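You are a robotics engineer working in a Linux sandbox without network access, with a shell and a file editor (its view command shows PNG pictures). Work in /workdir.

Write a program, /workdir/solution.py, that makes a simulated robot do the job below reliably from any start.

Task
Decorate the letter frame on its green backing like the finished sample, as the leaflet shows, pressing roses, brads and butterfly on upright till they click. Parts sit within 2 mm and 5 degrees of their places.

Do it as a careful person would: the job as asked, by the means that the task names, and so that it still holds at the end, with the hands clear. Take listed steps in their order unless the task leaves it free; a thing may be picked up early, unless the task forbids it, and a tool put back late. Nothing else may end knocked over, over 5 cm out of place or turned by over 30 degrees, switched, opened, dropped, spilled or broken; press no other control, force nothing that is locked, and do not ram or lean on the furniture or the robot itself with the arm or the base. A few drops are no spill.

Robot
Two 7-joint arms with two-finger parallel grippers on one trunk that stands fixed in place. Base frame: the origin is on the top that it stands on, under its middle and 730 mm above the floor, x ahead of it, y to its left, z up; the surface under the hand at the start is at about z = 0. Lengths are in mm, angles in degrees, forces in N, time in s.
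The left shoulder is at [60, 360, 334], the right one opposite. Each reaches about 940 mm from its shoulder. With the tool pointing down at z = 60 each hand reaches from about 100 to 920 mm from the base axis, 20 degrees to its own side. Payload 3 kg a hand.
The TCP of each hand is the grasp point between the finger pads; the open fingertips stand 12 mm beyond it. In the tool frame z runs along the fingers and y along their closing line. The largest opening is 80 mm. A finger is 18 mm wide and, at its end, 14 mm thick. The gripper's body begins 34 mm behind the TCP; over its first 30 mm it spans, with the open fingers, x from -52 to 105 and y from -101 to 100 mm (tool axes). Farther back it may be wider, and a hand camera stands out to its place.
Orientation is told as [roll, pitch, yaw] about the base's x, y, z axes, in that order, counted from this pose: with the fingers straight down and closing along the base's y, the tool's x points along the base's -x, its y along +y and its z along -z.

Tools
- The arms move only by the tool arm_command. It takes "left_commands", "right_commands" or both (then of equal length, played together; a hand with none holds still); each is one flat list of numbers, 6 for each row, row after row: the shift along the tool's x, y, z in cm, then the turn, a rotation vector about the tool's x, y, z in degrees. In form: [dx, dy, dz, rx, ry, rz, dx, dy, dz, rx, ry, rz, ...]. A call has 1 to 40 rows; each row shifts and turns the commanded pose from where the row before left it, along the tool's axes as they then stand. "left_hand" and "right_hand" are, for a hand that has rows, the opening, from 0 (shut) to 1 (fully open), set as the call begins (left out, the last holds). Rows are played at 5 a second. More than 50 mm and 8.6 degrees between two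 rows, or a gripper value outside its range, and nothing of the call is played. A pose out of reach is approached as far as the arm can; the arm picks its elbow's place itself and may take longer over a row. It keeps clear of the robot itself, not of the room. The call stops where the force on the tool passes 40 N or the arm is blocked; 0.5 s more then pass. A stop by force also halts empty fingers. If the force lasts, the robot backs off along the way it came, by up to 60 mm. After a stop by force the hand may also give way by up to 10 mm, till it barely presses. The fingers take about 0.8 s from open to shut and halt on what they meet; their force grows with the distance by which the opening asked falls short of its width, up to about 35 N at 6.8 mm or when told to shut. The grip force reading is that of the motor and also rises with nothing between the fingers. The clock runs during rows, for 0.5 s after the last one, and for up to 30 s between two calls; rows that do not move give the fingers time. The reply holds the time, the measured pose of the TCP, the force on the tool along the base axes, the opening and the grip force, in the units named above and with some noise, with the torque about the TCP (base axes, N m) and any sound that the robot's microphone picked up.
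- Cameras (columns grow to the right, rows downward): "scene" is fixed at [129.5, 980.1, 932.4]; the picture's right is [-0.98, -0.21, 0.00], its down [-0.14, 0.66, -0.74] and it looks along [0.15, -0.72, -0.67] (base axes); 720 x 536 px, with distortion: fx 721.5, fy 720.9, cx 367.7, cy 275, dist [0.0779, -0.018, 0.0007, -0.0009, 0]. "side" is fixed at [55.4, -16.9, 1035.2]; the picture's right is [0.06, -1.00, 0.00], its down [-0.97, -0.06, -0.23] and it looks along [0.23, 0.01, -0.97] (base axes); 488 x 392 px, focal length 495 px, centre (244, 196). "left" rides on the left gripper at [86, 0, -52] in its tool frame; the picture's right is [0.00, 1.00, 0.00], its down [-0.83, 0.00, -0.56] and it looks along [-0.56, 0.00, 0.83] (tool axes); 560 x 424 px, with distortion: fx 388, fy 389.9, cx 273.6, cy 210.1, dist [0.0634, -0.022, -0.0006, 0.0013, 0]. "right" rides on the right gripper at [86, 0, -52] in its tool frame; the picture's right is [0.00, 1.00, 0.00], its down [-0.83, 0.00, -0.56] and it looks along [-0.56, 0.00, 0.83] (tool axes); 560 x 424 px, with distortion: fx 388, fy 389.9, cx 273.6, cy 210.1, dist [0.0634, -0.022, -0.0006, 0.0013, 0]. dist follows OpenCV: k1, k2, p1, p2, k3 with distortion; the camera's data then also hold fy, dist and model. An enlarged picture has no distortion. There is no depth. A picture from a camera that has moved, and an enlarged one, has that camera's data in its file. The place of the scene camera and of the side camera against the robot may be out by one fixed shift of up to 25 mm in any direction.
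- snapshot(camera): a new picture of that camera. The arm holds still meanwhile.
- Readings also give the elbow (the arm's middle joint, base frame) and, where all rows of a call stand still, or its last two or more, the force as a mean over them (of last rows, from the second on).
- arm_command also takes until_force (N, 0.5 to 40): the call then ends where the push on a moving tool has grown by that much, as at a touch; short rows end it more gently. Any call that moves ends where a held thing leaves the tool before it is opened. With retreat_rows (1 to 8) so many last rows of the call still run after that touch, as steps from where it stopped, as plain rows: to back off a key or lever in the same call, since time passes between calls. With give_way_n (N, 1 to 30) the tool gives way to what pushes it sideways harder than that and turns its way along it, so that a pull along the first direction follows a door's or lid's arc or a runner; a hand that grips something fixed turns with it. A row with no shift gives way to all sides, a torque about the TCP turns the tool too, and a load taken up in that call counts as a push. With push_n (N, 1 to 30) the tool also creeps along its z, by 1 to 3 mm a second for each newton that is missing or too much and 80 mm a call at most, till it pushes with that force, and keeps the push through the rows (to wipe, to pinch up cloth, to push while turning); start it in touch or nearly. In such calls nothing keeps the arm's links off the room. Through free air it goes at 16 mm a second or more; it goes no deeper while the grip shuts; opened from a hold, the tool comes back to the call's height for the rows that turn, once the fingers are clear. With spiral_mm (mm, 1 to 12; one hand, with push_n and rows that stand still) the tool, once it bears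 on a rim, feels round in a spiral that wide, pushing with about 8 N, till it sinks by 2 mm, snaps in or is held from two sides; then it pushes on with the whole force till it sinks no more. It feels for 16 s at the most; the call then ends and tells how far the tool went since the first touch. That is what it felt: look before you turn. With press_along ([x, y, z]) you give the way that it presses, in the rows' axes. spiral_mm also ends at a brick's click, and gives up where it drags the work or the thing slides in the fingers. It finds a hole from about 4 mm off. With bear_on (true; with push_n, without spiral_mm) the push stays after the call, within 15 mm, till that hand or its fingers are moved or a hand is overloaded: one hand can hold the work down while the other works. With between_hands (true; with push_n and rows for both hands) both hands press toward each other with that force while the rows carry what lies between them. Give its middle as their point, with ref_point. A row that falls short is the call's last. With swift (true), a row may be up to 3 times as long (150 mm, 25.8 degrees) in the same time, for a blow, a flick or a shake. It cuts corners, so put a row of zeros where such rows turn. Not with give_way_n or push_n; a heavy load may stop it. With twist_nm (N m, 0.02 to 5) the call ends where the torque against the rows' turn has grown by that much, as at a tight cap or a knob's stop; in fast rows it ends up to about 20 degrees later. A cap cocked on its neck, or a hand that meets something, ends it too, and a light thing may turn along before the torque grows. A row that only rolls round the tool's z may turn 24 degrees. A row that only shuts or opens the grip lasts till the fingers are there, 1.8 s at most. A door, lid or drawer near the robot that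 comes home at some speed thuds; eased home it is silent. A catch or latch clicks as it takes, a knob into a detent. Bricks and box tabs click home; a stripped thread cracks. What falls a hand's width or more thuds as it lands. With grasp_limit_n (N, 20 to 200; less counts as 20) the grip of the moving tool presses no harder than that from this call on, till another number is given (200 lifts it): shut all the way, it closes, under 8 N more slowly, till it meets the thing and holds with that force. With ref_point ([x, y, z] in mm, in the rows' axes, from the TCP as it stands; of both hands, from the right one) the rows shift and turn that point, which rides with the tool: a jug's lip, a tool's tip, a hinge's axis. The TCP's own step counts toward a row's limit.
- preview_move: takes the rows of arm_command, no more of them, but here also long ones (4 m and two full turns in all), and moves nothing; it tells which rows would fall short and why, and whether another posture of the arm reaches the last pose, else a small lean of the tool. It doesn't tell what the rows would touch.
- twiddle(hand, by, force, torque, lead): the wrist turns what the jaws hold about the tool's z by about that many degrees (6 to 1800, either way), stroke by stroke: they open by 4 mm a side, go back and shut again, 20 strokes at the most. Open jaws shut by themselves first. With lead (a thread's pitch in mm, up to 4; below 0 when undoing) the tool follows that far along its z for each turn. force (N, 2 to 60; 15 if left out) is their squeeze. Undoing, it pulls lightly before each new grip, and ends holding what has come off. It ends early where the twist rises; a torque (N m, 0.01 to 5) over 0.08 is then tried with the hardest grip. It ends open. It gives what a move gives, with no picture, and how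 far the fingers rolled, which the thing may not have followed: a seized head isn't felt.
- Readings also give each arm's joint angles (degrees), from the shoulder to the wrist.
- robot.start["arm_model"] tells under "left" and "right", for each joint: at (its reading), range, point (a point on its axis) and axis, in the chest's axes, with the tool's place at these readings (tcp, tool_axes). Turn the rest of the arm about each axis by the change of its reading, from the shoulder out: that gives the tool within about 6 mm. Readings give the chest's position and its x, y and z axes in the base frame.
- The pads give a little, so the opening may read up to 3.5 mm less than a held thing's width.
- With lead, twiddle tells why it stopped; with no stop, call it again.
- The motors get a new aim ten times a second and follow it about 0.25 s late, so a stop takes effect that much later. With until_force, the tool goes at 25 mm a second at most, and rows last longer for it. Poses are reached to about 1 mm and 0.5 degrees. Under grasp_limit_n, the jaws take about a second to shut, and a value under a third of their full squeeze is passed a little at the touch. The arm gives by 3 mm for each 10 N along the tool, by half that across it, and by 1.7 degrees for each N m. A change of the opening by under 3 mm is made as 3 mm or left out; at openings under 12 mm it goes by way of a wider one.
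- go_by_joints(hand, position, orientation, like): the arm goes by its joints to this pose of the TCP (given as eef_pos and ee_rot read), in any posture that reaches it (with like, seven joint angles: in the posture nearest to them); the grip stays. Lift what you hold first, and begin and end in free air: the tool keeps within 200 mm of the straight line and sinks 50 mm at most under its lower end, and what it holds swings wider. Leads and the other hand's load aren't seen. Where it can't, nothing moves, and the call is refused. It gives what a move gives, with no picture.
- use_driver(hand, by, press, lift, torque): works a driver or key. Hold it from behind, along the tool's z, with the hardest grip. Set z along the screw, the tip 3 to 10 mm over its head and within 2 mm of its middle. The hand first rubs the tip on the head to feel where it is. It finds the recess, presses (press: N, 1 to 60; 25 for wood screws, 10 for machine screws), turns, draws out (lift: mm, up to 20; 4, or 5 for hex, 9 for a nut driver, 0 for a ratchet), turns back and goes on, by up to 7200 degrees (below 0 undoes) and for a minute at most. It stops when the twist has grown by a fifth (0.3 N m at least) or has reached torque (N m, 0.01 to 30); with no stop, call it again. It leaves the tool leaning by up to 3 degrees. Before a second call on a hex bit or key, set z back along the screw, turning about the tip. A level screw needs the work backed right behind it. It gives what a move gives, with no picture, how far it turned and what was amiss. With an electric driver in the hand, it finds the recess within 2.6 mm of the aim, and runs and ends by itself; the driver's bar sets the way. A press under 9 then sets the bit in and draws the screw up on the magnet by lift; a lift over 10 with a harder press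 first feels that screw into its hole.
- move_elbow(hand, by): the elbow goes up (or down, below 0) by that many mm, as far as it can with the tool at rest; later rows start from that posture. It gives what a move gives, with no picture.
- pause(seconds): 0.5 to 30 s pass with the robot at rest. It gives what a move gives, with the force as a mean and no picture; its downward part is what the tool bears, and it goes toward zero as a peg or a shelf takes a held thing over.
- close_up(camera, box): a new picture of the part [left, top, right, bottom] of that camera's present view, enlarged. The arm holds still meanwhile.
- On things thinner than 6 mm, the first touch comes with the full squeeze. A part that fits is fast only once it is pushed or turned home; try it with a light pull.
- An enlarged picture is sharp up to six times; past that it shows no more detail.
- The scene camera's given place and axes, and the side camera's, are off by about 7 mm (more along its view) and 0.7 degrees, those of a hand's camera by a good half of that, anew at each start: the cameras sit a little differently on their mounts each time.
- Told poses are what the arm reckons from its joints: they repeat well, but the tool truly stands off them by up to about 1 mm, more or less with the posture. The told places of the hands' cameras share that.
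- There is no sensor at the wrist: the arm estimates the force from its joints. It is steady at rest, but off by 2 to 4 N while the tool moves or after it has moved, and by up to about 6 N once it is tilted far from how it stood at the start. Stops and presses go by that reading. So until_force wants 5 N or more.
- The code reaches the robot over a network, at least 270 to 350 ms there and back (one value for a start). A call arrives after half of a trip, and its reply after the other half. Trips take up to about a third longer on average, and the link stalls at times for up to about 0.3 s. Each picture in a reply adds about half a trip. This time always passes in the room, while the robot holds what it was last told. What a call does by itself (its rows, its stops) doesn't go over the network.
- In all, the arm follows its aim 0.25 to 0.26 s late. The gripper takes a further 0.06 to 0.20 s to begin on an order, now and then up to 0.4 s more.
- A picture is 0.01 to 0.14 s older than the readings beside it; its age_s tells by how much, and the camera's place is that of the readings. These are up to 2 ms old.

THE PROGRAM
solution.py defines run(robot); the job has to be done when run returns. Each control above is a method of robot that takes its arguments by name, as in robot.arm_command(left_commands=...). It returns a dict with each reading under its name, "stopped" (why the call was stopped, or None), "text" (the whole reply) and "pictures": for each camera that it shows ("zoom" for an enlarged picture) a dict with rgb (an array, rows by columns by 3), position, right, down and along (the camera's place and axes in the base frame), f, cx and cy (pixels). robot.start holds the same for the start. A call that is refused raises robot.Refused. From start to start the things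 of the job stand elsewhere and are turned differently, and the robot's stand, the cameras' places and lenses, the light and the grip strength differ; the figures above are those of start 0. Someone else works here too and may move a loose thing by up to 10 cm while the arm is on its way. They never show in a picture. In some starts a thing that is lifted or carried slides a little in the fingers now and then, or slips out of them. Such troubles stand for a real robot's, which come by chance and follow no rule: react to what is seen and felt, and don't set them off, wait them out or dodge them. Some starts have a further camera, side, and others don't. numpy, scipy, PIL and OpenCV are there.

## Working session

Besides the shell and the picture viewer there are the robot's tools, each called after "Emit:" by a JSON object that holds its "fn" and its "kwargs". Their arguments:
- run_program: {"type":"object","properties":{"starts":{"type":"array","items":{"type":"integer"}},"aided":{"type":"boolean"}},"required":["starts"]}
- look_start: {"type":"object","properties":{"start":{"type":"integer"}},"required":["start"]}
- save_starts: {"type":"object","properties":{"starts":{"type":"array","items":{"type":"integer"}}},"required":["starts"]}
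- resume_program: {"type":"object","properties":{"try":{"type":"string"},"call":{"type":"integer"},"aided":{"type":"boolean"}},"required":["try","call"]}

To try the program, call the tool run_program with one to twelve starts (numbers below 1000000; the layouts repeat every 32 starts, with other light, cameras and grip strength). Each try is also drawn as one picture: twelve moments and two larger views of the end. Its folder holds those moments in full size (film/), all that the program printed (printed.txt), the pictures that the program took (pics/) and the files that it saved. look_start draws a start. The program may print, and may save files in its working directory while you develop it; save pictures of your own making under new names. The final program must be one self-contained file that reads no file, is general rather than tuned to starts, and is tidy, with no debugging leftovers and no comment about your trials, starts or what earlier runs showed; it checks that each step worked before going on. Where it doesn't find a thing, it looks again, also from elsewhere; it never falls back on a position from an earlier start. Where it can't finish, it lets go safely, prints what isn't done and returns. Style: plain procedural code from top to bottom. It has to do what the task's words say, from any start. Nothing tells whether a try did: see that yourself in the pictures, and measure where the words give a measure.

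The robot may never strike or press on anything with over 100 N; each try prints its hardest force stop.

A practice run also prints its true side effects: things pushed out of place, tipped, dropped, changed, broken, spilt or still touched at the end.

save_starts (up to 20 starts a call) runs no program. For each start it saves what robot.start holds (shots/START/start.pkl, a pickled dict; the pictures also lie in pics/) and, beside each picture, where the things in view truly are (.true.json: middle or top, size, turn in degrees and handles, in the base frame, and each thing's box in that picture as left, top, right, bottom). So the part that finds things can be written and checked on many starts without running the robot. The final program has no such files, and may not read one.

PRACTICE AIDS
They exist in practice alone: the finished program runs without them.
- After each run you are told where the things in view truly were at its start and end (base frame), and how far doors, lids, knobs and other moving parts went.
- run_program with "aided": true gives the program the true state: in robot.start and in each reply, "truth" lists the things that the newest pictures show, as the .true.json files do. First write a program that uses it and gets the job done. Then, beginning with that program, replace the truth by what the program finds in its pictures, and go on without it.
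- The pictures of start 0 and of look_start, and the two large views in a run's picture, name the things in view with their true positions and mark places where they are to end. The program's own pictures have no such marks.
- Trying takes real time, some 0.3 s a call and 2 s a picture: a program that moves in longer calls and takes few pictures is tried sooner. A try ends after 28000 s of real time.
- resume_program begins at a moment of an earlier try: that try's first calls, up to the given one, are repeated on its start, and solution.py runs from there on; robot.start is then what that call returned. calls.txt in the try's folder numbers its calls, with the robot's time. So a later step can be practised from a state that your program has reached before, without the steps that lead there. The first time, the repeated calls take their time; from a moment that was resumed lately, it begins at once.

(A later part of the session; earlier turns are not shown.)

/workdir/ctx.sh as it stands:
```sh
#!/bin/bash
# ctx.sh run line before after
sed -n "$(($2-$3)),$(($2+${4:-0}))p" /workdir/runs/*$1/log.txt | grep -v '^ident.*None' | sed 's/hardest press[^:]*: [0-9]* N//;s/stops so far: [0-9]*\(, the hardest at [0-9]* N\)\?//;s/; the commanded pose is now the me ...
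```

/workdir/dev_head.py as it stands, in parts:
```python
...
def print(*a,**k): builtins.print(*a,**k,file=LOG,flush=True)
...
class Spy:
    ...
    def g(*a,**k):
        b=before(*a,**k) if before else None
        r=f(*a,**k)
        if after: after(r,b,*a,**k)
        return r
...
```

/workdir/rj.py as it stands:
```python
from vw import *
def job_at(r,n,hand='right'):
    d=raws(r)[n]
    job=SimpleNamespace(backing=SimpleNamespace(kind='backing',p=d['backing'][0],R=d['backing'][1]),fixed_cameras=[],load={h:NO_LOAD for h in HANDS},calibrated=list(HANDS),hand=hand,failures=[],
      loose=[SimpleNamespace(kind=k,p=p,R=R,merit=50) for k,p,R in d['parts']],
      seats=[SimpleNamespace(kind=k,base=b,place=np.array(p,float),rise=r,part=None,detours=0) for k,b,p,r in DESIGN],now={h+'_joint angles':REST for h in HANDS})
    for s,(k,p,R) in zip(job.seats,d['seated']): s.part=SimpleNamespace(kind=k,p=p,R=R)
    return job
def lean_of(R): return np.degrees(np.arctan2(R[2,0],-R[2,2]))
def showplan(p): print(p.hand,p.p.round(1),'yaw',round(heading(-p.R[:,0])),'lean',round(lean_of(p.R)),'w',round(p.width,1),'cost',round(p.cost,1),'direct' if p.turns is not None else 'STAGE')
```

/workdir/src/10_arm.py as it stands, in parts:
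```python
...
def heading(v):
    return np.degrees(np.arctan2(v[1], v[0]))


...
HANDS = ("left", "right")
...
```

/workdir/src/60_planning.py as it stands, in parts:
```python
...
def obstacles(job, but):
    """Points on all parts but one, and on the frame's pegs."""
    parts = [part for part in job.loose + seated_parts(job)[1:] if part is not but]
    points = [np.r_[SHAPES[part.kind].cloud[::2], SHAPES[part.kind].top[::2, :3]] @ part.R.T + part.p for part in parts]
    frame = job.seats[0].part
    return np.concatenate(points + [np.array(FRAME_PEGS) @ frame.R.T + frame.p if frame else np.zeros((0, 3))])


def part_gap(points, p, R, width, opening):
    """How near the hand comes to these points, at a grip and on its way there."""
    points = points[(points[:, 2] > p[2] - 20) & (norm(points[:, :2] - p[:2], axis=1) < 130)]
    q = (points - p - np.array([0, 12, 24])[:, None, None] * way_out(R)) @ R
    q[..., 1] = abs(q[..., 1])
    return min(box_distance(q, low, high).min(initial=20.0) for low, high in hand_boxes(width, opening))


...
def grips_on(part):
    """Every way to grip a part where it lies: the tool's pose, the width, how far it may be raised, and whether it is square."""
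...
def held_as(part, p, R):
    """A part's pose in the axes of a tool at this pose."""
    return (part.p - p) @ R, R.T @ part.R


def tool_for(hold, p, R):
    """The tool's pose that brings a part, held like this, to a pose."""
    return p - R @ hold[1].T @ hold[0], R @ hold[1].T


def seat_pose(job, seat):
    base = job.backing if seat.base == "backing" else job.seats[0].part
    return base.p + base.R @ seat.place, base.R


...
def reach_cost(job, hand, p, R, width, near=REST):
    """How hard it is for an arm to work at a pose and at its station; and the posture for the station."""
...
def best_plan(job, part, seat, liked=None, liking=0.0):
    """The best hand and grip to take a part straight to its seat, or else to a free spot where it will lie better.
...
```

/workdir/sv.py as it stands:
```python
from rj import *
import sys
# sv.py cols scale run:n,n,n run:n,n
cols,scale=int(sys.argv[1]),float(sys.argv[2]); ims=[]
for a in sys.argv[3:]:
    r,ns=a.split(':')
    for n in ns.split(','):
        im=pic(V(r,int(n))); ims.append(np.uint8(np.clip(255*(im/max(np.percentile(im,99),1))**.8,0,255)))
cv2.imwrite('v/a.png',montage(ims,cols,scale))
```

```bash
cd /workdir && grep LOOSE runs/032_start156/log.txt | tail -1 | cut -c1-900; grep -nE "^(plan|hold|measure|ident|Setback|SEAT|settle)" runs/032_start156/log.txt | sed -n '/^4[7-9][0-9]:/,/^66[0-9]:/p' | grep -v None | cut -c1-150 | head -60; W=150 ./ctx.sh 032_start156 1017 26 0
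```

```text
LOOSE 17 [('frame', '[360.0,344.0,7.0]', 1, 669), ('butterfly', '[201.0,337.0,6.0]', 2, 100), ('steel brad', '[201.0,249.0,6.0]', 18, 34), ('pearl', '[162.0,159.0,0.0]', 6, 16), ('brass brad', '[163.0,-25.0,9.0]', 90, 39), ('steel brad', '[174.0,82.0,10.0]', 20, 35), ('pearl', '[483.0,12.0,6.0]', 1, 29), ('teal rose', '[362.0,-348.0,6.0]', 1, 94), ('cream rose', '[164.0,-216.0,4.0]', 39, 34), ('letter', '[415.0,-170.0,6.0]', 1, 186), ('collar', '[284.0,-154.0,6.0]', 1, 165), ('pink rose', '[313.0,-354.0,6.0]', 1, 113), ('collar', '[221.0,-310.0,11.0]', 0, 169), ('curled swirl', '[458.0,-380.0,0.0]', 2, 121), ('long swirl', '[342.0,-276.0,6.0]', 5, 110), ('teal rose', '[195.0,-81.0,6.0]', 1, 93), ('teal rose', '[199.0,-126.0,6.0]', 2, 95)]
470:hold 140 brass brad shift [0.42,-0.08,-0.83] turn [-24.1,-6.1,-4.0] s0.65 at [-5.9,-0.9,3.1] axis [0.839,0.048,0.541]
478:plan brass brad right [228.4,160.0,26.9] yaw -3 lean 0 w 17.6 cost 37.0 STAGE
483:Setback: the brass brad is not where it was seen
489:ident 143 11 [212.0,153.0,6.0] brass brad [212.2,155.1,17.4] yaw 90.5 tilt 179.2 m42 s0.89 o0.04
490:plan brass brad left [215.2,153.2,21.6] yaw -31 lean 45 w 17.6 cost 68.5 STAGE
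493:ident 144 1 [212.0,155.0,6.0] brass brad [212.2,154.9,17.2] yaw -88.6 tilt 172.0 m29 s0.96 o0.28
494:ident 144 11 [212.0,155.0,6.0] brass brad [212.2,154.9,17.2] yaw -88.6 tilt 172.0 m29 s0.96 o0.28
495:plan brass brad left [214.5,153.1,21.6] yaw -36 lean 45 w 17.6 cost 63.3 STAGE
497:measure [144, 145] brass brad [212.1,155.1,16.9] yaw 97.3 tilt 174.4 s0.87 moved [-0.15,0.27,-0.6] [0.2,-3.4,7.0]
498:plan brass brad left [214.7,153.4,21.6] yaw -35 lean 45 w 18.0 cost 58.8 STAGE
501:hold 146 brass brad shift [-0.19,0.17,-0.54] turn [0.3,-11.9,-1.4] s0.96 at [-0.7,-0.0,5.6] axis [-0.781,0.041,0.624]
504:hold 147 brass brad shift [-0.2,-0.04,0.09] turn [0.5,-0.7,0.3] s0.95 at [-0.9,-0.0,5.7] axis [-0.788,0.031,0.615]
515:plan brass brad right [287.5,129.4,24.0] yaw 2 lean -11 w 17.6 cost 52.2 STAGE
522:ident 148 1 [291.0,130.0,6.0] brass brad [292.2,127.8,15.3] yaw 91.1 tilt 91.5 m32 s0.82 o0.19
523:ident 148 11 [291.0,130.0,6.0] brass brad [292.2,127.8,15.3] yaw 91.1 tilt 91.5 m32 s0.82 o0.19
524:plan brass brad right [303.0,128.0,21.5] yaw -179 lean -22 w 17.6 cost 42.5 STAGE
529:ident 149 1 [298.0,128.0,6.0] brass brad [301.9,128.2,15.4] yaw -89.0 tilt 90.9 m14 s0.93 o0.34
530:ident 149 11 [298.0,128.0,6.0] brass brad [301.9,128.2,15.4] yaw -89.0 tilt 90.9 m14 s0.93 o0.34
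531:plan brass brad right [299.9,128.2,23.3] yaw -179 lean 0 w 17.6 cost 44.7 STAGE
533:measure [149, 150] brass brad [302.5,128.1,16.2] yaw -89.0 tilt 90.5 s0.92 moved [0.58,-0.13,0.78] [1.1,0.4,0.0]
534:plan brass brad right [300.5,128.1,24.1] yaw -179 lean 0 w 17.6 cost 35.6 STAGE
537:hold 151 brass brad shift [-0.02,0.05,0.11] turn [0.9,-0.2,0.3] s0.96 at [2.4,0.1,7.4] axis [-1.0,-0.001,0.007]
540:hold 152 brass brad shift [-0.32,0.02,0.17] turn [0.0,-0.1,-0.3] s0.99 at [2.1,0.1,7.6] axis [-1.0,0.003,0.005]
548:plan brass brad right [271.4,144.5,24.1] yaw 0 lean -11 w 17.6 cost 44.8 STAGE
553:ident 153 1 [275.0,145.0,6.0] brass brad [268.8,147.3,15.6] yaw 85.9 tilt 95.4 m35 s0.84 o0.19
554:ident 153 11 [275.0,145.0,6.0] brass brad [268.8,147.3,15.6] yaw 85.9 tilt 95.4 m35 s0.84 o0.19
555:plan brass brad right [279.5,146.6,21.5] yaw 176 lean -22 w 17.6 cost 49.8 STAGE
560:ident 154 1 [274.0,147.0,6.0] brass brad [278.2,146.7,14.9] yaw -93.4 tilt 86.8 m24 s0.92 o0.29
561:ident 154 11 [274.0,147.0,6.0] brass brad [278.2,146.7,14.9] yaw -93.4 tilt 86.8 m24 s0.92 o0.29
562:plan brass brad right [276.2,146.8,23.2] yaw 177 lean 0 w 17.6 cost 49.3 STAGE
564:measure [154, 155] brass brad [279.0,146.7,16.0] yaw -93.5 tilt 86.2 s0.92 moved [0.75,-0.03,1.09] [1.0,0.5,-0.1]
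565:plan brass brad right [277.0,146.8,24.3] yaw 177 lean 0 w 17.6 cost 40.1 STAGE
568:hold 156 brass brad shift [0.08,0.05,0.38] turn [0.4,-0.3,0.4] s0.94 at [2.7,0.1,8.6] axis [-0.998,-0.01,-0.069]
571:hold 157 brass brad shift [-0.18,0.03,0.13] turn [-0.7,0.3,-0.2] s0.98 at [2.6,0.1,8.7] axis [-0.998,-0.007,-0.064]
579:plan brass brad right [272.4,159.3,24.1] yaw 0 lean -11 w 17.6 cost 49.5 STAGE
584:ident 158 1 [276.0,159.0,6.0] brass brad [268.3,158.6,15.7] yaw 90.4 tilt 94.9 m33 s0.82 o0.18
585:ident 158 11 [276.0,159.0,6.0] brass brad [268.3,158.6,15.7] yaw 90.4 tilt 94.9 m33 s0.82 o0.18
586:plan brass brad right [279.0,158.6,21.5] yaw -180 lean -22 w 17.6 cost 55.7 STAGE
591:ident 159 1 [274.0,159.0,6.0] brass brad [278.1,159.2,14.9] yaw -89.6 tilt 86.7 m24 s0.92 o0.29
592:ident 159 11 [274.0,159.0,6.0] brass brad [278.1,159.2,14.9] yaw -89.6 tilt 86.7 m24 s0.92 o0.29
593:plan brass brad right [276.1,159.2,23.1] yaw -180 lean 0 w 17.6 cost 55.3 STAGE
595:measure [159, 160] brass brad [278.9,159.0,15.9] yaw -89.6 tilt 86.2 s0.89 moved [0.75,-0.21,1.06] [-0.3,0.5,-0.0]
596:plan brass brad right [276.9,159.0,24.2] yaw -180 lean 0 w 17.6 cost 46.1 STAGE
599:hold 161 brass brad shift [0.35,0.05,0.47] turn [-0.3,-0.2,0.1] s0.94 at [2.0,0.1,8.5] axis [-0.998,-0.005,-0.066]
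602:hold 162 brass brad shift [-0.16,0.01,0.11] turn [0.3,0.2,-0.0] s0.98 at [1.9,0.1,8.6] axis [-0.998,-0.004,-0.063]
610:plan brass brad right [271.7,159.6,24.0] yaw 0 lean -11 w 17.6 cost 55.6 STAGE
615:ident 163 1 [276.0,160.0,6.0] brass brad [267.6,161.2,15.3] yaw 92.2 tilt 91.7 m28 s0.80 o0.20
616:ident 163 11 [276.0,160.0,6.0] brass brad [267.6,161.2,15.3] yaw 92.2 tilt 91.7 m28 s0.80 o0.20
617:plan brass brad right [278.4,161.6,21.4] yaw -178 lean -22 w 17.6 cost 60.6 STAGE
624:Setback: the brass brad is not where it was seen
630:ident 166 11 [271.0,161.0,6.0] brass brad [278.0,161.8,14.7] yaw -87.3 tilt 89.4 m25 s0.88 o0.06
631:plan brass brad right [268.6,161.3,22.1] yaw 3 lean -11 w 17.6 cost 64.7 STAGE
636:ident 167 1 [273.0,162.0,6.0] brass brad [267.5,161.2,15.3] yaw 92.4 tilt 91.6 m30 s0.80 o0.19
637:ident 167 11 [273.0,162.0,6.0] brass brad [267.5,161.2,15.3] yaw 92.4 tilt 91.6 m30 s0.80 o0.19
638:plan brass brad left [278.3,161.6,21.5] yaw -178 lean -22 w 17.6 cost 61.8 STAGE
647:Setback: the brass brad is not where it was seen
652:ident 170 11 [270.0,161.0,6.0] brass brad [278.5,160.8,15.1] yaw -86.9 tilt 92.8 m22 s0.82 o0.12
653:plan brass brad right [269.0,160.3,22.1] yaw 3 lean -11 w 17.6 cost 65.8 STAGE
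658:ident 171 1 [273.0,161.0,6.0] brass brad [267.8,161.1,15.3] yaw 92.7 tilt 91.5 m32 s0.82 o0.19
659:ident 171 11 [273.0,161.0,6.0] brass brad [267.8,161.1,15.3] yaw 92.7 tilt 91.5 m32 s0.82 o0.19
ident 245 1 [250,-216,6] cream rose [250.2,-216.4,6.4] yaw -166.9 tilt 1.3 m132 s0.81 o0.05
plan cream rose left [250.2,-215.9,24.8] yaw -92 lean -1 w 35.8 cost -16.8 direct
 [832] t1532.9 arm l [250.7,-215.4,70.2] [-0.1,-1.1,-91.8] F[-0.6,0.4,0.9] o44.6/0.0 
measure [245, 246] cream rose [250,-216.9,5.4] yaw -167.0 tilt 2.2 s0.73 moved [-0.2,-0.69,-1.39] [-1.2,0.2,-0.1]
settle cream rose [250,-216.2,6] yaw -167.0 tilt 0.0
plan cream rose left [250,-216.2,24] yaw -92 lean 0 w 35.8 cost -22.8 direct
 [834] t1536.9 arm l [250.6,-216.3,23.8] [0,0,-91.8] F[-0.3,3,0.9] o44.6/0.1 
 [835] t1538.3 arm l [250.6,-216.3,24.1] [0,-0.1,-91.8] F[-0.4,3,0.6] o29.5/2.4 stopped in row 3 (left hand): the held thing left the tool STOP
 [836] t1539.5 arm l [250.6,-216.4,24.1] [0,-0.1,-91.8] F[-0.4,3,0.7] o33.1/1.9 
hold 247 cream rose shift [0.06,-0.01,0.4] turn [0.1,-0.9,0] s0.52 at [0.1,-0,18.3] axis [0.014,0.001,-1]
 [838] t1542.5 arm l [250.4,-231.2,145] [0,0,-91.8] F[-1.9,1.6,0.8] o33.5/2.2 
 [839] t1545.7 go_ l [340.2,49.7,178.1] [0.2,1,-14.8] F[-0.7,0.7,-0.2] o33.1/2.7 [47,-6,1,152,1,35,32] 
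 [840] t1546.8 arm l [340.3,49.7,178.1] [0.2,1,-14.8] F[-0.5,0.6,-0.2] o33.1/2.8 
base [248] frame [351.69,-5.92,13.94] -89.86 moved [0.62,-0.03,0.02] s0.82
 [842] t1549.1 arm l [325.7,53.2,93.7] [0.2,1,-14.8] F[-1.6,2.7,0.9] o33.1/2.3 
base [248, 249] frame [351.77,-5.95,13.94] -89.83 moved [0.08,-0.03,-0.01] s0.85
hold 250 cream rose shift [0.03,-0.22,-0.16] turn [-0.1,-0.3,0.1] s0.57 at [0.1,-0.2,18.1] axis [0.02,-0,-1]
goal [326.1,54.1,48.3]
 [845] t1554.0 arm l [325.9,53.6,49.8] [0.2,1,-14.7] F[-2.4,0.9,3] o34.6/6.4 
hold 251 cream rose shift [0.05,0.38,0.11] turn [0.1,-0.2,-0] s0.52 at [0.1,0.1,18.3] axis [0.024,0.002,-1]
 [847] t1556.1 arm l [325.9,53.7,49.7] [0.2,0.9,-14.8] F[-2.6,1.4,2.6] o34.6/6.8 TOUCH
 [848] t1557.9 arm l [326,53.6,49.3] [0.2,0.9,-14.8] F[-1.6,1.9,0.5] o40.3/0.1 
 [849] t1559.8 arm l [326,53.9,99] [0.2,0.9,-14.7] F[0.2,-1,1.8] o40.3/0.1 
 [851] t1561.9 arm l [341.6,50.1,145.3] [0.2,0.9,-14.7] F[-0.8,2.2,-0.7] o40.3/0.0 
measure [252, 253] cream rose [326.5,54.2,30.4] yaw -95.5 tilt 2.8 s0.61 moved [0.93,0.18,-0.84] [-1.3,-2,-5.4]
inspect cream rose [326.5,54.2,30.4] yaw -95.4 tilt 2.5 s0.60 [0.6,1.3,5.6] 
Setback: the cream rose does not sit on its pegs
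--
```

```bash
cd /workdir && grep -nE "^(plan|hold|measure|ident|Setback|SEAT|settle).*brass" runs/032_start156/log.txt | head -12 | cut -c1-150; python3 sv.py 5 .56 032_start156:138,139,140,143,144,148,149,150,151,153; cat src/50_spotting.py
```

```text
25:ident 14 11 [160.0,-24.0,0.0] brass brad [162.9,-24.6,8.8] yaw -84.5 tilt 90.1 m39 s0.86 o0.02
426:plan brass brad right [155.2,-26.2,18.8] yaw 20 lean 0 w 19.7 cost 39.2 STAGE
430:ident 131 1 [158.0,-25.0,0.0] brass brad [151.9,-25.4,8.8] yaw 94.9 tilt 89.0 m31 s0.84 o0.17
431:plan brass brad right [160.4,-24.6,16.7] yaw 5 lean 45 w 17.6 cost 27.9 STAGE
434:ident 132 1 [157.0,-25.0,0.0] brass brad [162.0,-24.3,8.9] yaw -84.7 tilt 90.3 m34 s0.94 o0.03
435:plan brass brad right [157.7,-24.7,17.4] yaw 5 lean 25 w 17.6 cost 27.3 STAGE
437:measure [132, 133] brass brad [162.0,-24.5,9.2] yaw -84.6 tilt 90.3 s0.86 moved [0.07,-0.18,0.32] [1.2,0.0,0.1]
438:plan brass brad right [157.7,-24.9,17.7] yaw 5 lean 25 w 17.6 cost 18.4 STAGE
441:hold 134 brass brad shift [0.33,-0.03,0.33] turn [41.0,3.0,15.7] s0.79 at [-7.4,0.2,6.4] axis [0.93,-0.034,0.365]
444:hold 135 brass brad shift [-0.02,0.14,0.06] turn [11.2,-1.5,5.2] s0.86 at [-7.4,0.2,6.4] axis [0.923,-0.024,0.383]
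452:plan brass brad right [214.0,144.4,24.6] yaw 2 lean 0 w 17.6 cost 27.7 STAGE
455:ident 136 1 [217.0,144.0,6.0] brass brad [209.4,146.6,14.8] yaw 84.0 tilt 88.7 m28 s0.83 o0.20
# ---------------------------------------------------------------- telling which part lies how

def direction_maps(view):
    """For eight directions of an edge's normal, how good such an edge is at each pixel."""
    if view.directions is None:
        gx, gy = view.slopes
        xx, xy, yy = ((a * b).sum(2) for a, b in ((gx, gx), (gx, gy), (gy, gy)))
        worth = edge_worth(view, np.sqrt(xx + yy)) * (view.hidden == 0)
        cos, sin = (xx - yy) / (xx + yy + 1e-9), 2 * xy / (xx + yy + 1e-9)
        view.directions = [np.float32(worth * (0.5 + 0.5 * (cos * np.cos(a) + sin * np.sin(a))) ** 4) for a in np.arange(8) * np.pi / 4]
    return view.directions


def resting(shape, R, point):
    """The origin of a part that is turned like this and rests with its middle over a point of a level surface."""
    p = point - R @ shape.middle
    p[2] = point[2] - (shape.cloud @ R[2]).min()
    return p


def scan(view, shape, turns, point, reach, keep=3):
    """The likeliest poses of a part that rests within reach of a point, turned in one of these ways."""
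    scale = view.f / ((point - view.position) @ view.axes[2])
    cell = max(scale * (0.3 + shape.radius / 24), 1.0)
    span, pad = int(reach * scale / cell) + 1, int((reach + 1.5 * shape.radius + 20) * scale / cell) + 3
    corner = project(view, point) - pad * cell
    width = np.ones((int(cell * 0.8) * 2 + 1,) * 2, np.uint8)
    shrink = np.array([[cell, 0, corner[0]], [0, cell, corner[1]]])
    maps = [cv2.warpAffine(cv2.dilate(m, width), shrink, (2 * pad, 2 * pad), flags=cv2.WARP_INVERSE_MAP) for m in direction_maps(view)]
    maps = np.array([cv2.GaussianBlur(m, (0, 0), 0.6) - 0.7 * cv2.blur(m, (9, 9)) for m in maps])
    windows = np.lib.stride_tricks.sliding_window_view(maps, (2 * span + 1,) * 2, (1, 2))
    ranked = []
    for R in turns:
        p = resting(shape, R, point)
        pixels, normals, _ = expected_edges(view, shape, p, R, 70)
        x, y = np.clip(np.rint((pixels - corner) / cell).astype(int) - span, 0, windows.shape[1] - 1).T
        votes = windows[np.rint(heading(normals.T) / 22.5).astype(int) % 8, y, x].mean(0)
        shift = (np.array(np.unravel_index(votes.argmax(), votes.shape))[::-1] - span) * cell
        middle = p + R @ shape.middle
        ranked.append((votes.max(), p + on_level(view, project(view, middle) + shift, middle[2]) - middle, R))
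    return [(p, R) for _, p, R in sorted(ranked, key=lambda r: -r[0])[:keep]]


def ways_to_lie(kind, tipped):
    """The turns in which a kind of part may rest: on its underside, or tipped over."""
    spec = KINDS[kind]
    if not tipped:
        return turn(2, np.arange(0, spec.period, np.clip(260 / spec.shape.radius, 3, 12)))
    return [turn(2, yaw) @ turn(0, tilt) @ turn(2, spin) for tilt in spec.tipped for yaw in range(0, 360, 15)
            for spin in range(0, spec.period, 18 if tilt < 80 else 360)]


def outline_of(view, shape, p, R):
    """A mask of where a part shows in a picture."""
    return paint(np.zeros_like(view.hidden), shape, project(view, shape.cloud @ R.T + p))


def without(view, parts, margin=2.0):
    """The same picture with these parts, and so many mm round them, counted as hidden."""
    hidden = view.hidden.copy()
    for part in parts:
        depth = (part.p - view.position) @ view.axes[2]
        if depth > 40:
            width = 2 * int(margin * view.f / depth + 0.5) + 1
            hidden |= cv2.dilate(outline_of(view, SHAPES[part.kind], part.p, part.R), np.ones((width, width), np.uint8))
    return SimpleNamespace(**{**vars(view), "hidden": hidden, "directions": None})


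def tint_under(view, mask):
    """How much redder and how much bluer than green a picture is under a mask."""
    tone = np.log(np.add(cv2.mean(view.rgb, cv2.erode(mask, None) & ~view.hidden)[:3], 4))
    return tone[::2] - tone[1] - view.cast


def appraise(view, kind, p, R):
    """A guess at a part, with the share of its edges that show, how far its colour is off, and its merit.

    Any straight edge looks much like a brad on its rim, and any disc like one upside down, so these need more proof.
    """
    shape = SHAPES[kind]
    pixels, normals, depths = expected_edges(view, shape, p, R)
    scale = view.f / depths
    worth = nearby_edges(view, pixels, normals, scale, max(0.35, 1.2 / scale.mean()))[1]
    apart = norm(pixels[:, None] - pixels, axis=2) / scale.mean()
    length = 2.5 * (1 + shape.radius / 40) / np.exp(-0.5 * (apart / (1 + shape.radius / 40)) ** 2).sum(1)
    seen = length * (in_picture(view, pixels) & ~behind_fingers(view, pixels))
    off = norm(tint_under(view, outline_of(view, shape, p, R)) - KINDS[kind].tint)
    share = seen @ worth / max(seen.sum(), min(0.6 * length.sum(), 250))
    merit = seen.sum() * (share - 0.3 - 6 * max(off - 0.08, 0) ** 2)
    if len(shape.under) and unit(view.position - p) @ R[:, 2] < -0.45:
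        merit -= 10 * max(0.6 - worth[-len(HOLE):].mean(), 0) / 0.6
    if "brad" in kind and abs(R[2, 2]) < 0.35:
        merit -= 6
    return SimpleNamespace(kind=kind, p=p, R=R, share=share, off=off, merit=merit)


def guess_near(view, kind, p, R):
    """The appraised pose in which a kind of part suits the picture best, starting from a rough one."""
    first = 1 + SHAPES[kind].radius / 30
    p, R, _ = refine([view], SHAPES[kind], p, R, [0, 0, 1, 0.06, 0.06, 0], (first, first, 1, 1, 0.6, 0.6, 0.4, 0.3, 0.3))
    return appraise(view, kind, p, R)


def merit_of(part):
    return part.merit


def spot_frame(view):
    """The frame, found by its grey-blue colour even where only some of it shows; None if it is not there."""
    places, [(tones, seen)] = mosaic([view], on_level(view, view.centre, 14)[:2], (900, 900), 14, 3)
    tones = cv2.blur(tones, (3, 3))
    likeness = seen * np.clip(2 - norm(tones[..., ::2] - tones[..., 1:2] - view.cast - KINDS["frame"].tint, axis=2) / 0.08, -1, 1)
    cells = np.stack(np.meshgrid(*[np.arange(-150, 151, 3)] * 2, indexing="ij"), -1)
    matches = []
    for yaw in range(0, 180, 3):
        q = cells @ turn(2, yaw)[:2, :2]
        border = within(q, 164, 204) & ~within(q, 76, 112)
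        match = cv2.filter2D(np.float32(likeness), -1, np.float32(1.3 * border - 0.3 * within(q, 194, 234)), borderType=0)
        matches.append((match.max(), yaw, places[np.unravel_index(match.argmax(), match.shape)] - 8 * UP))
    _, yaw, p = max(matches, key=lambda match: match[0])
    fits = [refine([view], SHAPES["frame"], p, turn(2, yaw + flip), [0, 0, 0.5, 0.5, 0.5, 0], (6, 5, 4, 3, 2, 1.5, 1, 1, 0.6, 0.4))
            for flip in (0, 180)]
    best = max((appraise(view, "frame", p, R) for p, R, _ in fits), key=merit_of)
    return best if best.share > 0.55 and best.off < 0.2 and best.merit > 80 else None


def identify(view, kinds, point, reach):
    """The part of one of these kinds that lies within reach of a point; None if nothing suits."""
    def tried(kinds, tipped):
        return [guess_near(view, kind, p, R) for kind in kinds if KINDS[kind].tipped or not tipped
                for p, R in scan(view, SHAPES[kind], ways_to_lie(kind, tipped), point, reach + 0.7 * SHAPES[kind].radius)]

    best = max(tried(kinds, False), key=merit_of)
    sure = best.share > 0.7 and best.off < 0.15
    best = max([best] + tried([best.kind] if sure else kinds, True), key=merit_of)
    return best if best.share > 0.42 and best.merit > 13 else None


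def measure(views, part):
    """Settles a part's pose from two pictures, trying the depths and turns that one picture leaves in doubt."""
    shape, middle = SHAPES[part.kind], middle_of(part)
    starts = [(middle + depth * unit(views[0].position - middle), part.R, FINE_STEPS) for depth in (0, 3, -3, 6, -6)]
    turns = [part.R]
    if "brad" in part.kind:
        turns += [part.R @ turn(2, 180)]
    elif not KINDS[part.kind].waist:
        turns += [twist(12 * np.array(axis)) @ part.R for axis in ((1, 0, 0), (-1, 0, 0), (0, 1, 0), (0, -1, 0))]
    fits = []
    for start, R, steps in starts + [(middle, R, (2.5, 2, 1.5, 1) + FINE_STEPS) for R in turns]:
        p, R, _ = refine(views, shape, start - R @ shape.middle, R, [0, 0, 0.1, 0.02, 0.02, 0], steps)
        fits.append([appraise(view, part.kind, p, R) for view in views])
    best = max(fits, key=lambda fit: sum(map(merit_of, fit)))
    part.p, part.R = best[0].p, best[0].R
    return np.mean([guess.share for guess in best])
```

View /workdir/v/a.png

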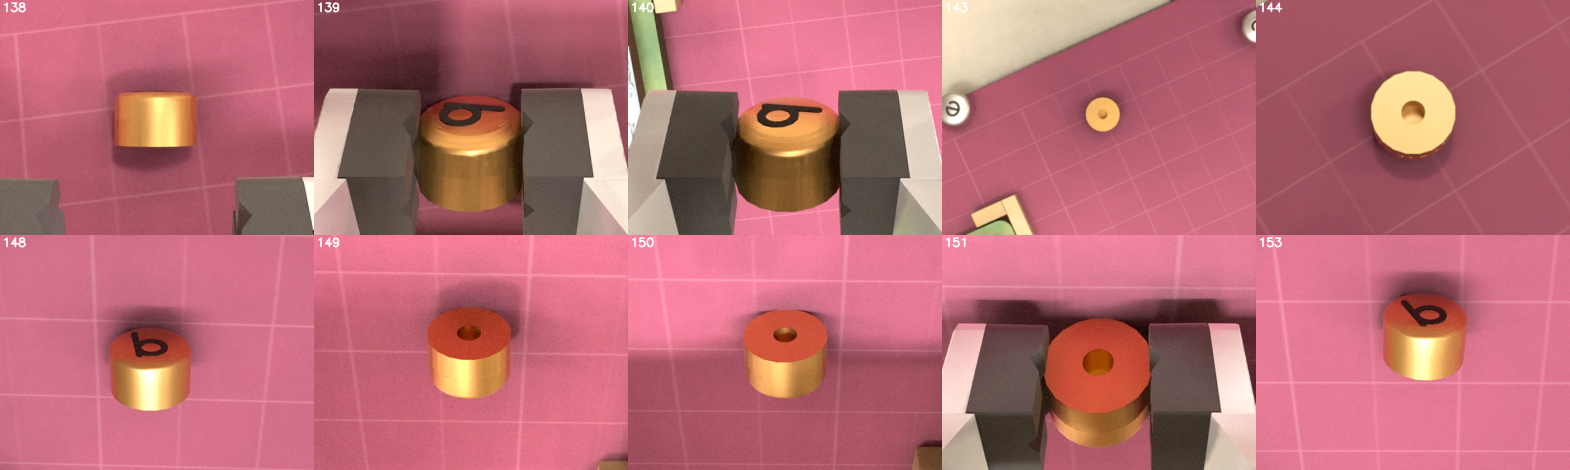

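```bash
cd /workdir && cat > clicks2.py <<'E'
import sys,re,glob
kind=sys.argv[1]
for d in sorted(sum([glob.glob(f'runs/{p}_start*') for p in sys.argv[2:]],[])):
    seq=[];on=False;F0=None
    for l in open(d+'/log.txt'):
        if l.startswith('goal'): on=True;seq=[];F0=last;g=eval(l[5:])
        m=re.search(r'(\w) (\[.*?\]) \[.*?\] F(\[.*?\])',l)
        if m:
            F=eval(m.group(3));p=eval(m.group(2));last=F;h=m.group(1)
            if on and (F[2]-F0[2]>4.5 or 'snap' in l): seq.append(f"{F[2]-F0[2]:.0f}/{((F[0]-F0[0])**2+(F[1]-F0[1])**2)**.5:.0f}@{p[2]-g[2]:.1f}"+('*' if 'snap' in l else ''))
            if 'snap' in l: on=False
        if l.startswith('SEAT'):
            if l.startswith('SEAT '+kind) and seq: print(d[5:].replace('_start','/'),h,' '.join(seq))
            on=False;seq=[]
E
python3 clicks2.py pearl 030 032
```

```text
030/101 r 5/0@0.7 13/0@0.4 16/3@-0.6*
030/101 r 5/3@1.1 12/3@0.9 18/7@-0.2*
030/49 l 6/1@0.9 12/4@0.7 19/6@0.6 25/7@0.3 26/10@-1.3*
030/49 l 7/3@0.9 14/4@0.6 18/3@-0.5*
030/70 l 5/2@1.4 10/3@1.2 16/6@1.1 20/8@-1.0*
030/70 l 10/2@1.3 15/6@0.2*
030/71 l 6/2@0.8 13/4@0.6 18/7@-0.2*
030/71 r 6/1@0.9 13/1@0.7 18/3@-0.2*
030/77 r 9/1@0.8 16/3@0.6 21/5@-0.7*
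030/77 r 8/1@0.2 14/3@-0.9*
030/82 r 10/3@1.1 18/4@0.9 22/6@-0.8*
030/82 r 10/2@1.2 17/4@0.8 22/6@-0.2*
030/88 r 7/1@1.1 13/4@0.2*
030/88 r 6/4@0.9 13/6@0.7 19/9@-0.4*
030/96 r 9/3@1.6 15/4@1.4 22/8@0.2*
030/96 r 8/2@1.0 16/4@0.8 21/5@-0.2*
032/131 r 8/3@0.4 15/3@0.2 22/7@-0.8*
032/131 r 8/2@0.8 16/5@0.5 21/7@-0.5*
032/139 r 5/4@0.6 10/4@-0.4*
032/139 r 11/2@0.1 15/5@-0.6*
032/149 r 11/3@0.6 18/6@0.4 23/8@0.1 26/10@-0.9*
032/149 r 5/1@0.6 12/5@0.4 16/8@-0.6*
032/151 l 5/1@0.8 11/5@0.7 17/6@0.3 19/6@-1.0 5/2@11.6 11/1@11.3 15/1@11.0 21/2@10.5 26/4@10.5 5/1@11.5
032/151 l 9/5@0.4 16/9@0.3 18/8@-0.9 5/1@12.2 11/2@11.9 15/3@11.3 23/6@11.1 26/8@11.1 5/1@12.0
032/156 l 10/3@0.2 17/7@0.3 21/9@-0.6*
032/156 r 5/1@0.9 12/4@0.7 18/6@-0.2*
032/159 l 7/3@1.2 14/6@0.8 20/8@0.7 24/12@-0.7*
032/49 l 8/3@1.0 14/4@0.6 20/6@0.5 23/8@-0.3 27/9@-1.8*
032/49 l 6/4@0.7 12/7@0.5 18/8@0.4 20/11@-0.8*
032/71 l 6/2@0.8 14/5@0.6 17/7@-0.5*
032/71 r 6/1@1.0 13/4@0.8 18/6@-0.3*
032/88 l 11/6@0.0 15/7@-1.1*
032/88 l 10/2@0.3 17/3@0.1 21/4@-0.7*
```

```bash
cd /workdir && grep LOOSE runs/032_start159/log.txt | tail -1 | cut -c1-900; awk 'NR>=450 && NR<=580' runs/032_start159/log.txt | grep -E "^(plan|hold|measure|ident|Setback|SEAT|settle)" | grep -v None | cut -c1-130 | head -20; echo; grep LOOSE runs/032_start139/log.txt | tail -1 | cut -c1-900; grep -nE "pink" runs/032_start139/log.txt | grep -v LOOSE | cut -c1-150 | head -50
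```

```text
LOOSE 17 [('frame', '[336.0,176.0,8.0]', 0, 691), ('butterfly', '[158.0,214.0,0.0]', 3, 95), ('steel brad', '[252.0,31.0,6.0]', 1, 29), ('steel brad', '[213.0,-120.0,17.0]', 176, 34), ('pearl', '[125.0,11.0,8.0]', 99, 29), ('pearl', '[168.0,-50.0,8.0]', 98, 32), ('teal rose', '[202.0,-298.0,6.0]', 1, 92), ('cream rose', '[347.0,-424.0,6.0]', 1, 138), ('teal rose', '[326.0,-470.0,6.0]', 59, 57), ('teal rose', '[210.0,-406.0,6.0]', 1, 97), ('curled swirl', '[438.0,-346.0,6.0]', 1, 127), ('pink rose', '[190.0,-454.0,6.0]', 1, 120), ('collar', '[300.0,-341.0,6.0]', 2, 171), ('collar', '[313.0,-269.0,6.0]', 1, 168), ('long swirl', '[447.0,-418.0,6.0]', 1, 125), ('brass brad', '[175.0,-222.0,6.0]', 0, 53), ('letter', '[416.0,-270.0,6.0]', 1, 225)]
plan pearl left [199.4,-16.1,37.7] yaw 3 lean 0 w 14.0 cost 55.2 STAGE
Setback: the pearl is not where it was seen
ident 132 11 [203.0,3.0,6.0] pearl [206.3,4.9,13.9] yaw -77.6 tilt 96.4 m35 s0.97 o0.04
plan pearl right [196.5,2.7,21.1] yaw 12 lean 0 w 14.0 cost 70.0 STAGE
ident 133 1 [199.0,3.0,6.0] pearl [205.6,4.4,14.3] yaw -77.6 tilt 99.7 m35 s0.97 o0.04
plan pearl right [196.0,2.2,21.1] yaw 13 lean 0 w 14.0 cost 63.0 STAGE
measure [133, 134] pearl [205.9,4.2,13.5] yaw -77.1 tilt 98.5 s0.90 moved [0.26,-0.19,-0.69] [2.0,1.1,0.1]
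plan pearl right [196.2,2.0,20.4] yaw 13 lean 0 w 14.0 cost 56.7 STAGE
hold 135 pearl shift [0.02,-0.01,-0.1] turn [0.1,-1.2,-0.3] s0.94 at [-9.7,0.1,6.9] axis [0.986,-0.009,0.169]
hold 136 pearl shift [-0.09,-0.04,-0.09] turn [-0.1,1.3,-1.4] s0.91 at [-9.8,0.2,7.0] axis [0.989,-0.032,0.146]
plan pearl right [199.4,-16.0,37.4] yaw 3 lean 0 w 14.0 cost 61.1 STAGE
ident 137 1 [202.0,-16.0,6.0] pearl [206.7,-6.4,14.2] yaw -85.8 tilt 99.3 m35 s0.96 o0.04
plan pearl right [196.8,-7.1,21.1] yaw 4 lean 0 w 14.0 cost 69.0 STAGE
measure [137, 138] pearl [206.8,-6.5,13.9] yaw -85.9 tilt 98.8 s0.94 moved [0.08,-0.14,-0.35] [0.5,0.5,-0.2]
plan pearl right [196.9,-7.2,20.8] yaw 4 lean 0 w 14.0 cost 62.8 STAGE
hold 139 pearl shift [0.38,0.03,0.42] turn [0.4,-0.7,-0.4] s0.94 at [-9.6,0.1,7.0] axis [0.986,-0.007,0.165]
hold 140 pearl shift [-0.07,-0.01,-0.07] turn [0.4,0.8,0.6] s0.92 at [-9.7,0.0,7.0] axis [0.988,0.002,0.151]
plan pearl right [199.7,-47.6,37.6] yaw 30 lean 0 w 14.0 cost 68.4 STAGE
ident 141 1 [202.0,-46.0,6.0] pearl [200.3,-35.6,14.3] yaw -62.4 tilt 99.5 m36 s0.97 o0.03
plan pearl right [191.5,-40.2,21.1] yaw 28 lean 0 w 14.0 cost 76.6 STAGE

LOOSE 17 [('frame', '[379.0,170.0,6.0]', 0, 740), ('butterfly', '[217.0,71.0,6.0]', 4, 115), ('pearl', '[164.0,268.0,0.0]', 1, 28), ('teal rose', '[166.0,-123.0,9.0]', 64, 27), ('steel brad', '[346.0,24.0,11.0]', 24, 34), ('steel brad', '[59.0,-54.0,0.0]', 1, 54), ('brass brad', '[197.0,-60.0,6.0]', 0, 49), ('pearl', '[492.0,-73.0,8.0]', 97, 40), ('teal rose', '[228.0,-346.0,6.0]', 3, 86), ('cream rose', '[398.0,-384.0,6.0]', 2, 122), ('collar', '[309.0,-357.0,11.0]', 1, 168), ('pink rose', '[213.0,-465.0,7.0]', 2, 107), ('long swirl', '[424.0,-470.0,6.0]', 8, 121), ('collar', '[309.0,-271.0,6.0]', 2, 159), ('curled swirl', '[468.0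,-348.0,6.0]', 1, 119), ('teal rose', '[164.0,-233.0,8.0]', 66, 31), ('letter', '[414.0,-270.0,7.0]', 1, 240)]
47:ident 26 11 [210.0,-459.0,6.0] pink rose [213.3,-465.1,6.6] yaw -63.6 tilt 2.5 m107 s0.79 o0.00
824:plan pink rose right [216.2,-465.9,26.3] yaw -19 lean 47 w 32 cost 19.3 STAGE
829:ident 222 1 [214.0,-465.0,6.0] pink rose [213.9,-464.7,6.5] yaw -63.7 tilt 1.8 m120 s0.87 o0.01
830:plan pink rose right [216.5,-465.6,26.6] yaw -18 lean 46 w 32 cost 10.9 STAGE
832:measure [222, 223] pink rose [213.7,-464.6,5.8] yaw -63.6 tilt 1.4 s0.83 moved [-0.33,0.11,-1.05] [0.0,-0.1,0.0]
833:settle pink rose [214.0,-464.8,6.0] yaw -63.5 tilt 0.0
834:plan pink rose right [218.2,-466.2,25.3] yaw -19 lean 54 w 32 cost 4.9 STAGE
837:hold 224 pink rose shift [-0.35,0.01,0.41] turn [-0.1,-0.5,-0.1] s0.85 at [-13.9,0.0,15.9] axis [0.813,-0.002,-0.582]
840:hold 225 pink rose shift [-0.46,0.05,0.35] turn [-0.3,0.8,-0.3] s0.82 at [-14.2,0.2,16.4] axis [0.805,-0.009,-0.593]
848:plan pink rose right [294.4,-421.9,27.0] yaw -29 lean 44 w 32 cost 24.3 STAGE
851:ident 226 1 [293.0,-421.0,6.0] pink rose [293.2,-421.0,6.7] yaw -45.4 tilt 1.5 m125 s0.89 o0.03
852:plan pink rose right [295.5,-422.4,27.2] yaw -30 lean 46 w 32 cost 16.2 STAGE
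854:measure [226, 227] pink rose [293.2,-420.8,6.3] yaw -45.4 tilt 1.4 s0.85 moved [-0.24,0.31,-1.07] [0.3,0.2,-0.0]
855:settle pink rose [293.3,-421.0,6.0] yaw -45.4 tilt 0.0
856:plan pink rose right [295.2,-422.1,25.9] yaw -30 lean 45 w 32 cost 10.3 STAGE
859:hold 228 pink rose shift [-0.42,0.0,0.6] turn [-0.2,-0.2,-0.8] s0.87 at [-12.8,0.2,16.4] axis [0.71,-0.015,-0.704]
862:hold 229 pink rose shift [-0.2,-0.03,0.17] turn [0.2,0.1,0.4] s0.84 at [-13.0,0.1,16.6] axis [0.709,-0.008,-0.705]
870:plan pink rose right [309.3,-422.2,26.7] yaw -29 lean 45 w 32 cost 30.2 STAGE
873:ident 230 1 [307.0,-421.0,6.0] pink rose [307.2,-420.5,6.6] yaw -15.0 tilt 1.2 m125 s0.89 o0.03
874:plan pink rose right [309.4,-421.8,27.0] yaw -30 lean 46 w 32 cost 22.2 STAGE
876:measure [230, 231] pink rose [306.9,-420.2,5.7] yaw -15.0 tilt 1.5 s0.84 moved [-0.45,0.35,-1.46] [0.3,0.6,-0.0]
877:settle pink rose [307.2,-420.4,6.0] yaw -15.0 tilt 0.0
878:plan pink rose right [309.0,-421.4,25.8] yaw -30 lean 45 w 32 cost 16.2 STAGE
881:hold 232 pink rose shift [-0.27,-0.02,0.54] turn [-0.6,0.5,-0.9] s0.86 at [-12.5,0.2,16.3] axis [0.701,-0.019,-0.713]
884:hold 233 pink rose shift [-0.2,0.09,0.1] turn [-0.5,-0.7,-0.8] s0.86 at [-12.8,0.4,16.3] axis [0.709,-0.036,-0.704]
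893:plan pink rose right [309.0,-422.2,27.0] yaw -13 lean 44 w 32 cost 36.2 STAGE
896:ident 234 1 [307.0,-421.0,6.0] pink rose [307.1,-421.3,6.6] yaw -15.0 tilt 1.3 m125 s0.89 o0.03
897:plan pink rose right [309.6,-422.1,27.1] yaw -15 lean 46 w 32 cost 28.3 STAGE
899:measure [234, 235] pink rose [306.9,-421.2,6.1] yaw -15.0 tilt 1.2 s0.86 moved [-0.39,0.2,-1.13] [0.2,0.5,-0.0]
900:settle pink rose [307.1,-421.3,6.0] yaw -15.0 tilt 0.0
901:plan pink rose right [309.2,-421.8,25.9] yaw -15 lean 45 w 32 cost 22.3 STAGE
904:hold 236 pink rose shift [-0.39,0.05,0.64] turn [-0.4,-0.1,-0.9] s0.83 at [-12.8,0.2,15.9] axis [0.708,-0.016,-0.706]
907:hold 237 pink rose shift [-0.25,-0.02,0.2] turn [-0.1,0.0,-0.2] s0.85 at [-13.1,0.2,16.1] axis [0.708,-0.019,-0.706]
915:plan pink rose right [310.2,-422.2,26.9] yaw -14 lean 45 w 32 cost 42.2 STAGE
918:ident 238 1 [308.0,-421.0,6.0] pink rose [307.7,-421.7,6.6] yaw -0.2 tilt 1.2 m124 s0.89 o0.03
919:plan pink rose right [310.2,-422.3,27.1] yaw -15 lean 46 w 32 cost 34.3 STAGE
921:measure [238, 239] pink rose [307.4,-421.7,6.2] yaw -0.2 tilt 1.4 s0.86 moved [-0.46,0.04,-1.06] [-0.0,0.7,-0.1]
922:settle pink rose [307.7,-421.7,6.0] yaw -0.2 tilt 0.0
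923:plan pink rose right [309.7,-422.3,25.9] yaw -15 lean 45 w 32 cost 28.3 STAGE
926:hold 240 pink rose shift [-0.28,-0.0,0.44] turn [-0.4,1.0,-0.6] s0.84 at [-12.3,0.1,16.0] axis [0.697,-0.012,-0.717]
929:hold 241 pink rose shift [-0.22,0.07,0.12] turn [-0.3,-0.6,-0.5] s0.86 at [-12.6,0.3,16.0] axis [0.704,-0.022,-0.71]
937:plan pink rose right [309.1,-422.0,26.3] yaw -13 lean 45 w 32 cost 48.2 STAGE
940:ident 242 1 [307.0,-421.0,6.0] pink rose [307.5,-421.6,6.6] yaw -14.9 tilt 1.2 m125 s0.89 o0.03
941:plan pink rose right [310.0,-422.3,26.7] yaw -15 lean 46 w 32 cost 40.3 STAGE
943:measure [242, 243] pink rose [307.4,-421.6,6.3] yaw -14.9 tilt 1.1 s0.87 moved [-0.25,0.06,-0.59] [-0.1,0.2,0.0]
944:settle pink rose [307.6,-421.6,6.1] yaw -14.9 tilt 0.0
945:plan pink rose right [309.6,-422.2,25.9] yaw -15 lean 45 w 32 cost 34.3 STAGE
948:hold 244 pink rose shift [-0.17,0.07,0.88] turn [-0.5,0.0,-0.7] s0.83 at [-12.7,0.2,16.9] axis [0.707,-0.012,-0.707]
951:hold 245 pink rose shift [-0.26,0.01,0.19] turn [0.1,0.1,-0.0] s0.83 at [-12.9,0.2,17.1] axis [0.706,-0.011,-0.708]
959:plan pink rose right [309.2,-422.2,26.8] yaw -29 lean 45 w 32 cost 54.2 STAGE
```

```bash
cd /workdir && cat > t13.py <<'E'
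from rj import *
import time
job=job_at('032_start139',243)
seat=job.seats[15]; part=[p for p in job.loose if p.kind=='pink rose'][0]
print([ (p.kind,p.p.round(0).tolist()) for p in job.loose])
print([ (s.part.kind,s.part.p.round(0).tolist()) for s in job.seats if s.part])
t=time.time(); showplan(best_plan(job,part,seat)); print(time.time()-t)
points,goal=obstacles(job,part),seat_pose(job,seat)
for g in grips_on(part):
    if g.square:
        hold=held_as(part,g.p,g.R); p,R=tool_for(hold,*goal)
        print(round(heading(-g.R[:,0])),round(heading(-R[:,0])),'gap',round(part_gap(points,g.p,g.R,g.width,g.width+9),1),round(part_gap(points,p,R,g.width,g.width+5),1),[ (round(reach_cost(job,h,g.p,g.R,g.width)[0],1),round(reach_cost(job,h,p,R,g.width)[0],1)) for h in HANDS])
E
python3 t13.py
```

```text
[('cream rose', [398.0, -384.0, 6.0]), ('pink rose', [308.0, -422.0, 7.0])]
[('frame', [351.0, -106.0, 14.0]), ('curled swirl', [421.0, -41.0, 22.0]), ('long swirl', [291.0, -171.0, 22.0]), ('letter', [351.0, -106.0, 14.0]), ('butterfly', [432.0, -106.0, 22.0]), ('collar', [391.0, -166.0, 22.0]), ('collar', [325.0, -46.0, 22.0]), ('pearl', [429.0, -176.0, 22.0]), ('pearl', [440.0, -153.0, 22.0]), ('brass brad', [276.0, -86.0, 22.0]), ('steel brad', [276.0, -110.0, 22.0]), ('steel brad', [276.0, -134.0, 22.0]), ('teal rose', [372.0, -44.0, 22.0]), ('teal rose', [346.0, -169.0, 22.0]), ('teal rose', [273.0, -51.0, 22.0])]
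right [ 310.  -421.7   26.7] yaw 0 lean 46 w 32 cost 18.3 STAGE
0.7539565563201904
-105 -180 gap 20.0 5.8 [(inf, np.float64(0.6)), (np.float64(inf), np.float64(0.8))]
75 0 gap 20.0 5.8 [(inf, np.float64(0.5)), (np.float64(inf), np.float64(0.5))]
-90 -165 gap 20.0 5.8 [(inf, np.float64(0.6)), (np.float64(inf), np.float64(0.9))]
90 15 gap 20.0 5.8 [(inf, np.float64(0.6)), (np.float64(inf), np.float64(0.5))]
-75 -150 gap 20.0 5.8 [(inf, np.float64(0.6)), (np.float64(inf), np.float64(0.9))]
105 30 gap 20.0 5.8 [(inf, np.float64(0.6)), (np.float64(inf), np.float64(0.5))]
-60 -135 gap 20.0 5.5 [(inf, np.float64(0.5)), (np.float64(inf), np.float64(1.3))]
120 45 gap 20.0 5.5 [(inf, np.float64(0.8)), (np.float64(inf), np.float64(0.5))]
-45 -120 gap 20.0 1.3 [(inf, np.float64(0.5)), (np.float64(inf), np.float64(2.9))]
135 60 gap 20.0 1.3 [(inf, np.float64(6.6)), (np.float64(inf), np.float64(0.5))]
-30 -105 gap 20.0 1.7 [(inf, np.float64(0.5)), (np.float64(inf), np.float64(3.1))]
150 75 gap 20.0 1.7 [(inf, np.float64(1.8)), (np.float64(inf), np.float64(0.5))]
-15 -90 gap 20.0 1.2 [(inf, np.float64(0.5)), (np.float64(inf), np.float64(2.6))]
165 90 gap 20.0 1.2 [(inf, np.float64(1.2)), (np.float64(inf), np.float64(0.6))]
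0 -75 gap 20.0 2.1 [(inf, np.float64(0.5)), (np.float64(inf), np.float64(0.8))]
-180 105 gap 20.0 2.1 [(inf, np.float64(0.9)), (np.float64(inf), np.float64(0.5))]
15 -60 gap 20.0 2.4 [(inf, np.float64(0.5)), (np.float64(inf), np.float64(0.6))]
-165 120 gap 20.0 2.4 [(inf, np.float64(0.9)), (np.float64(inf), np.float64(0.6))]
30 -45 gap 20.0 5.8 [(inf, np.float64(0.5)), (np.float64(inf), np.float64(0.6))]
-150 135 gap 20.0 5.8 [(inf, np.float64(0.8)), (np.float64(inf), np.float64(0.6))]
45 -30 gap 20.0 5.8 [(inf, np.float64(0.5)), (np.float64(inf), np.float64(0.5))]
-135 150 gap 20.0 5.8 [(inf, np.float64(0.7)), (np.float64(inf), np.float64(0.7))]
60 -15 gap 20.0 5.8 [(inf, np.float64(0.5)), (np.float64(inf), np.float64(0.5))]
-120 165 gap 20.0 5.8 [(inf, np.float64(0.7)), (np.float64(inf), np.float64(0.7))]
```

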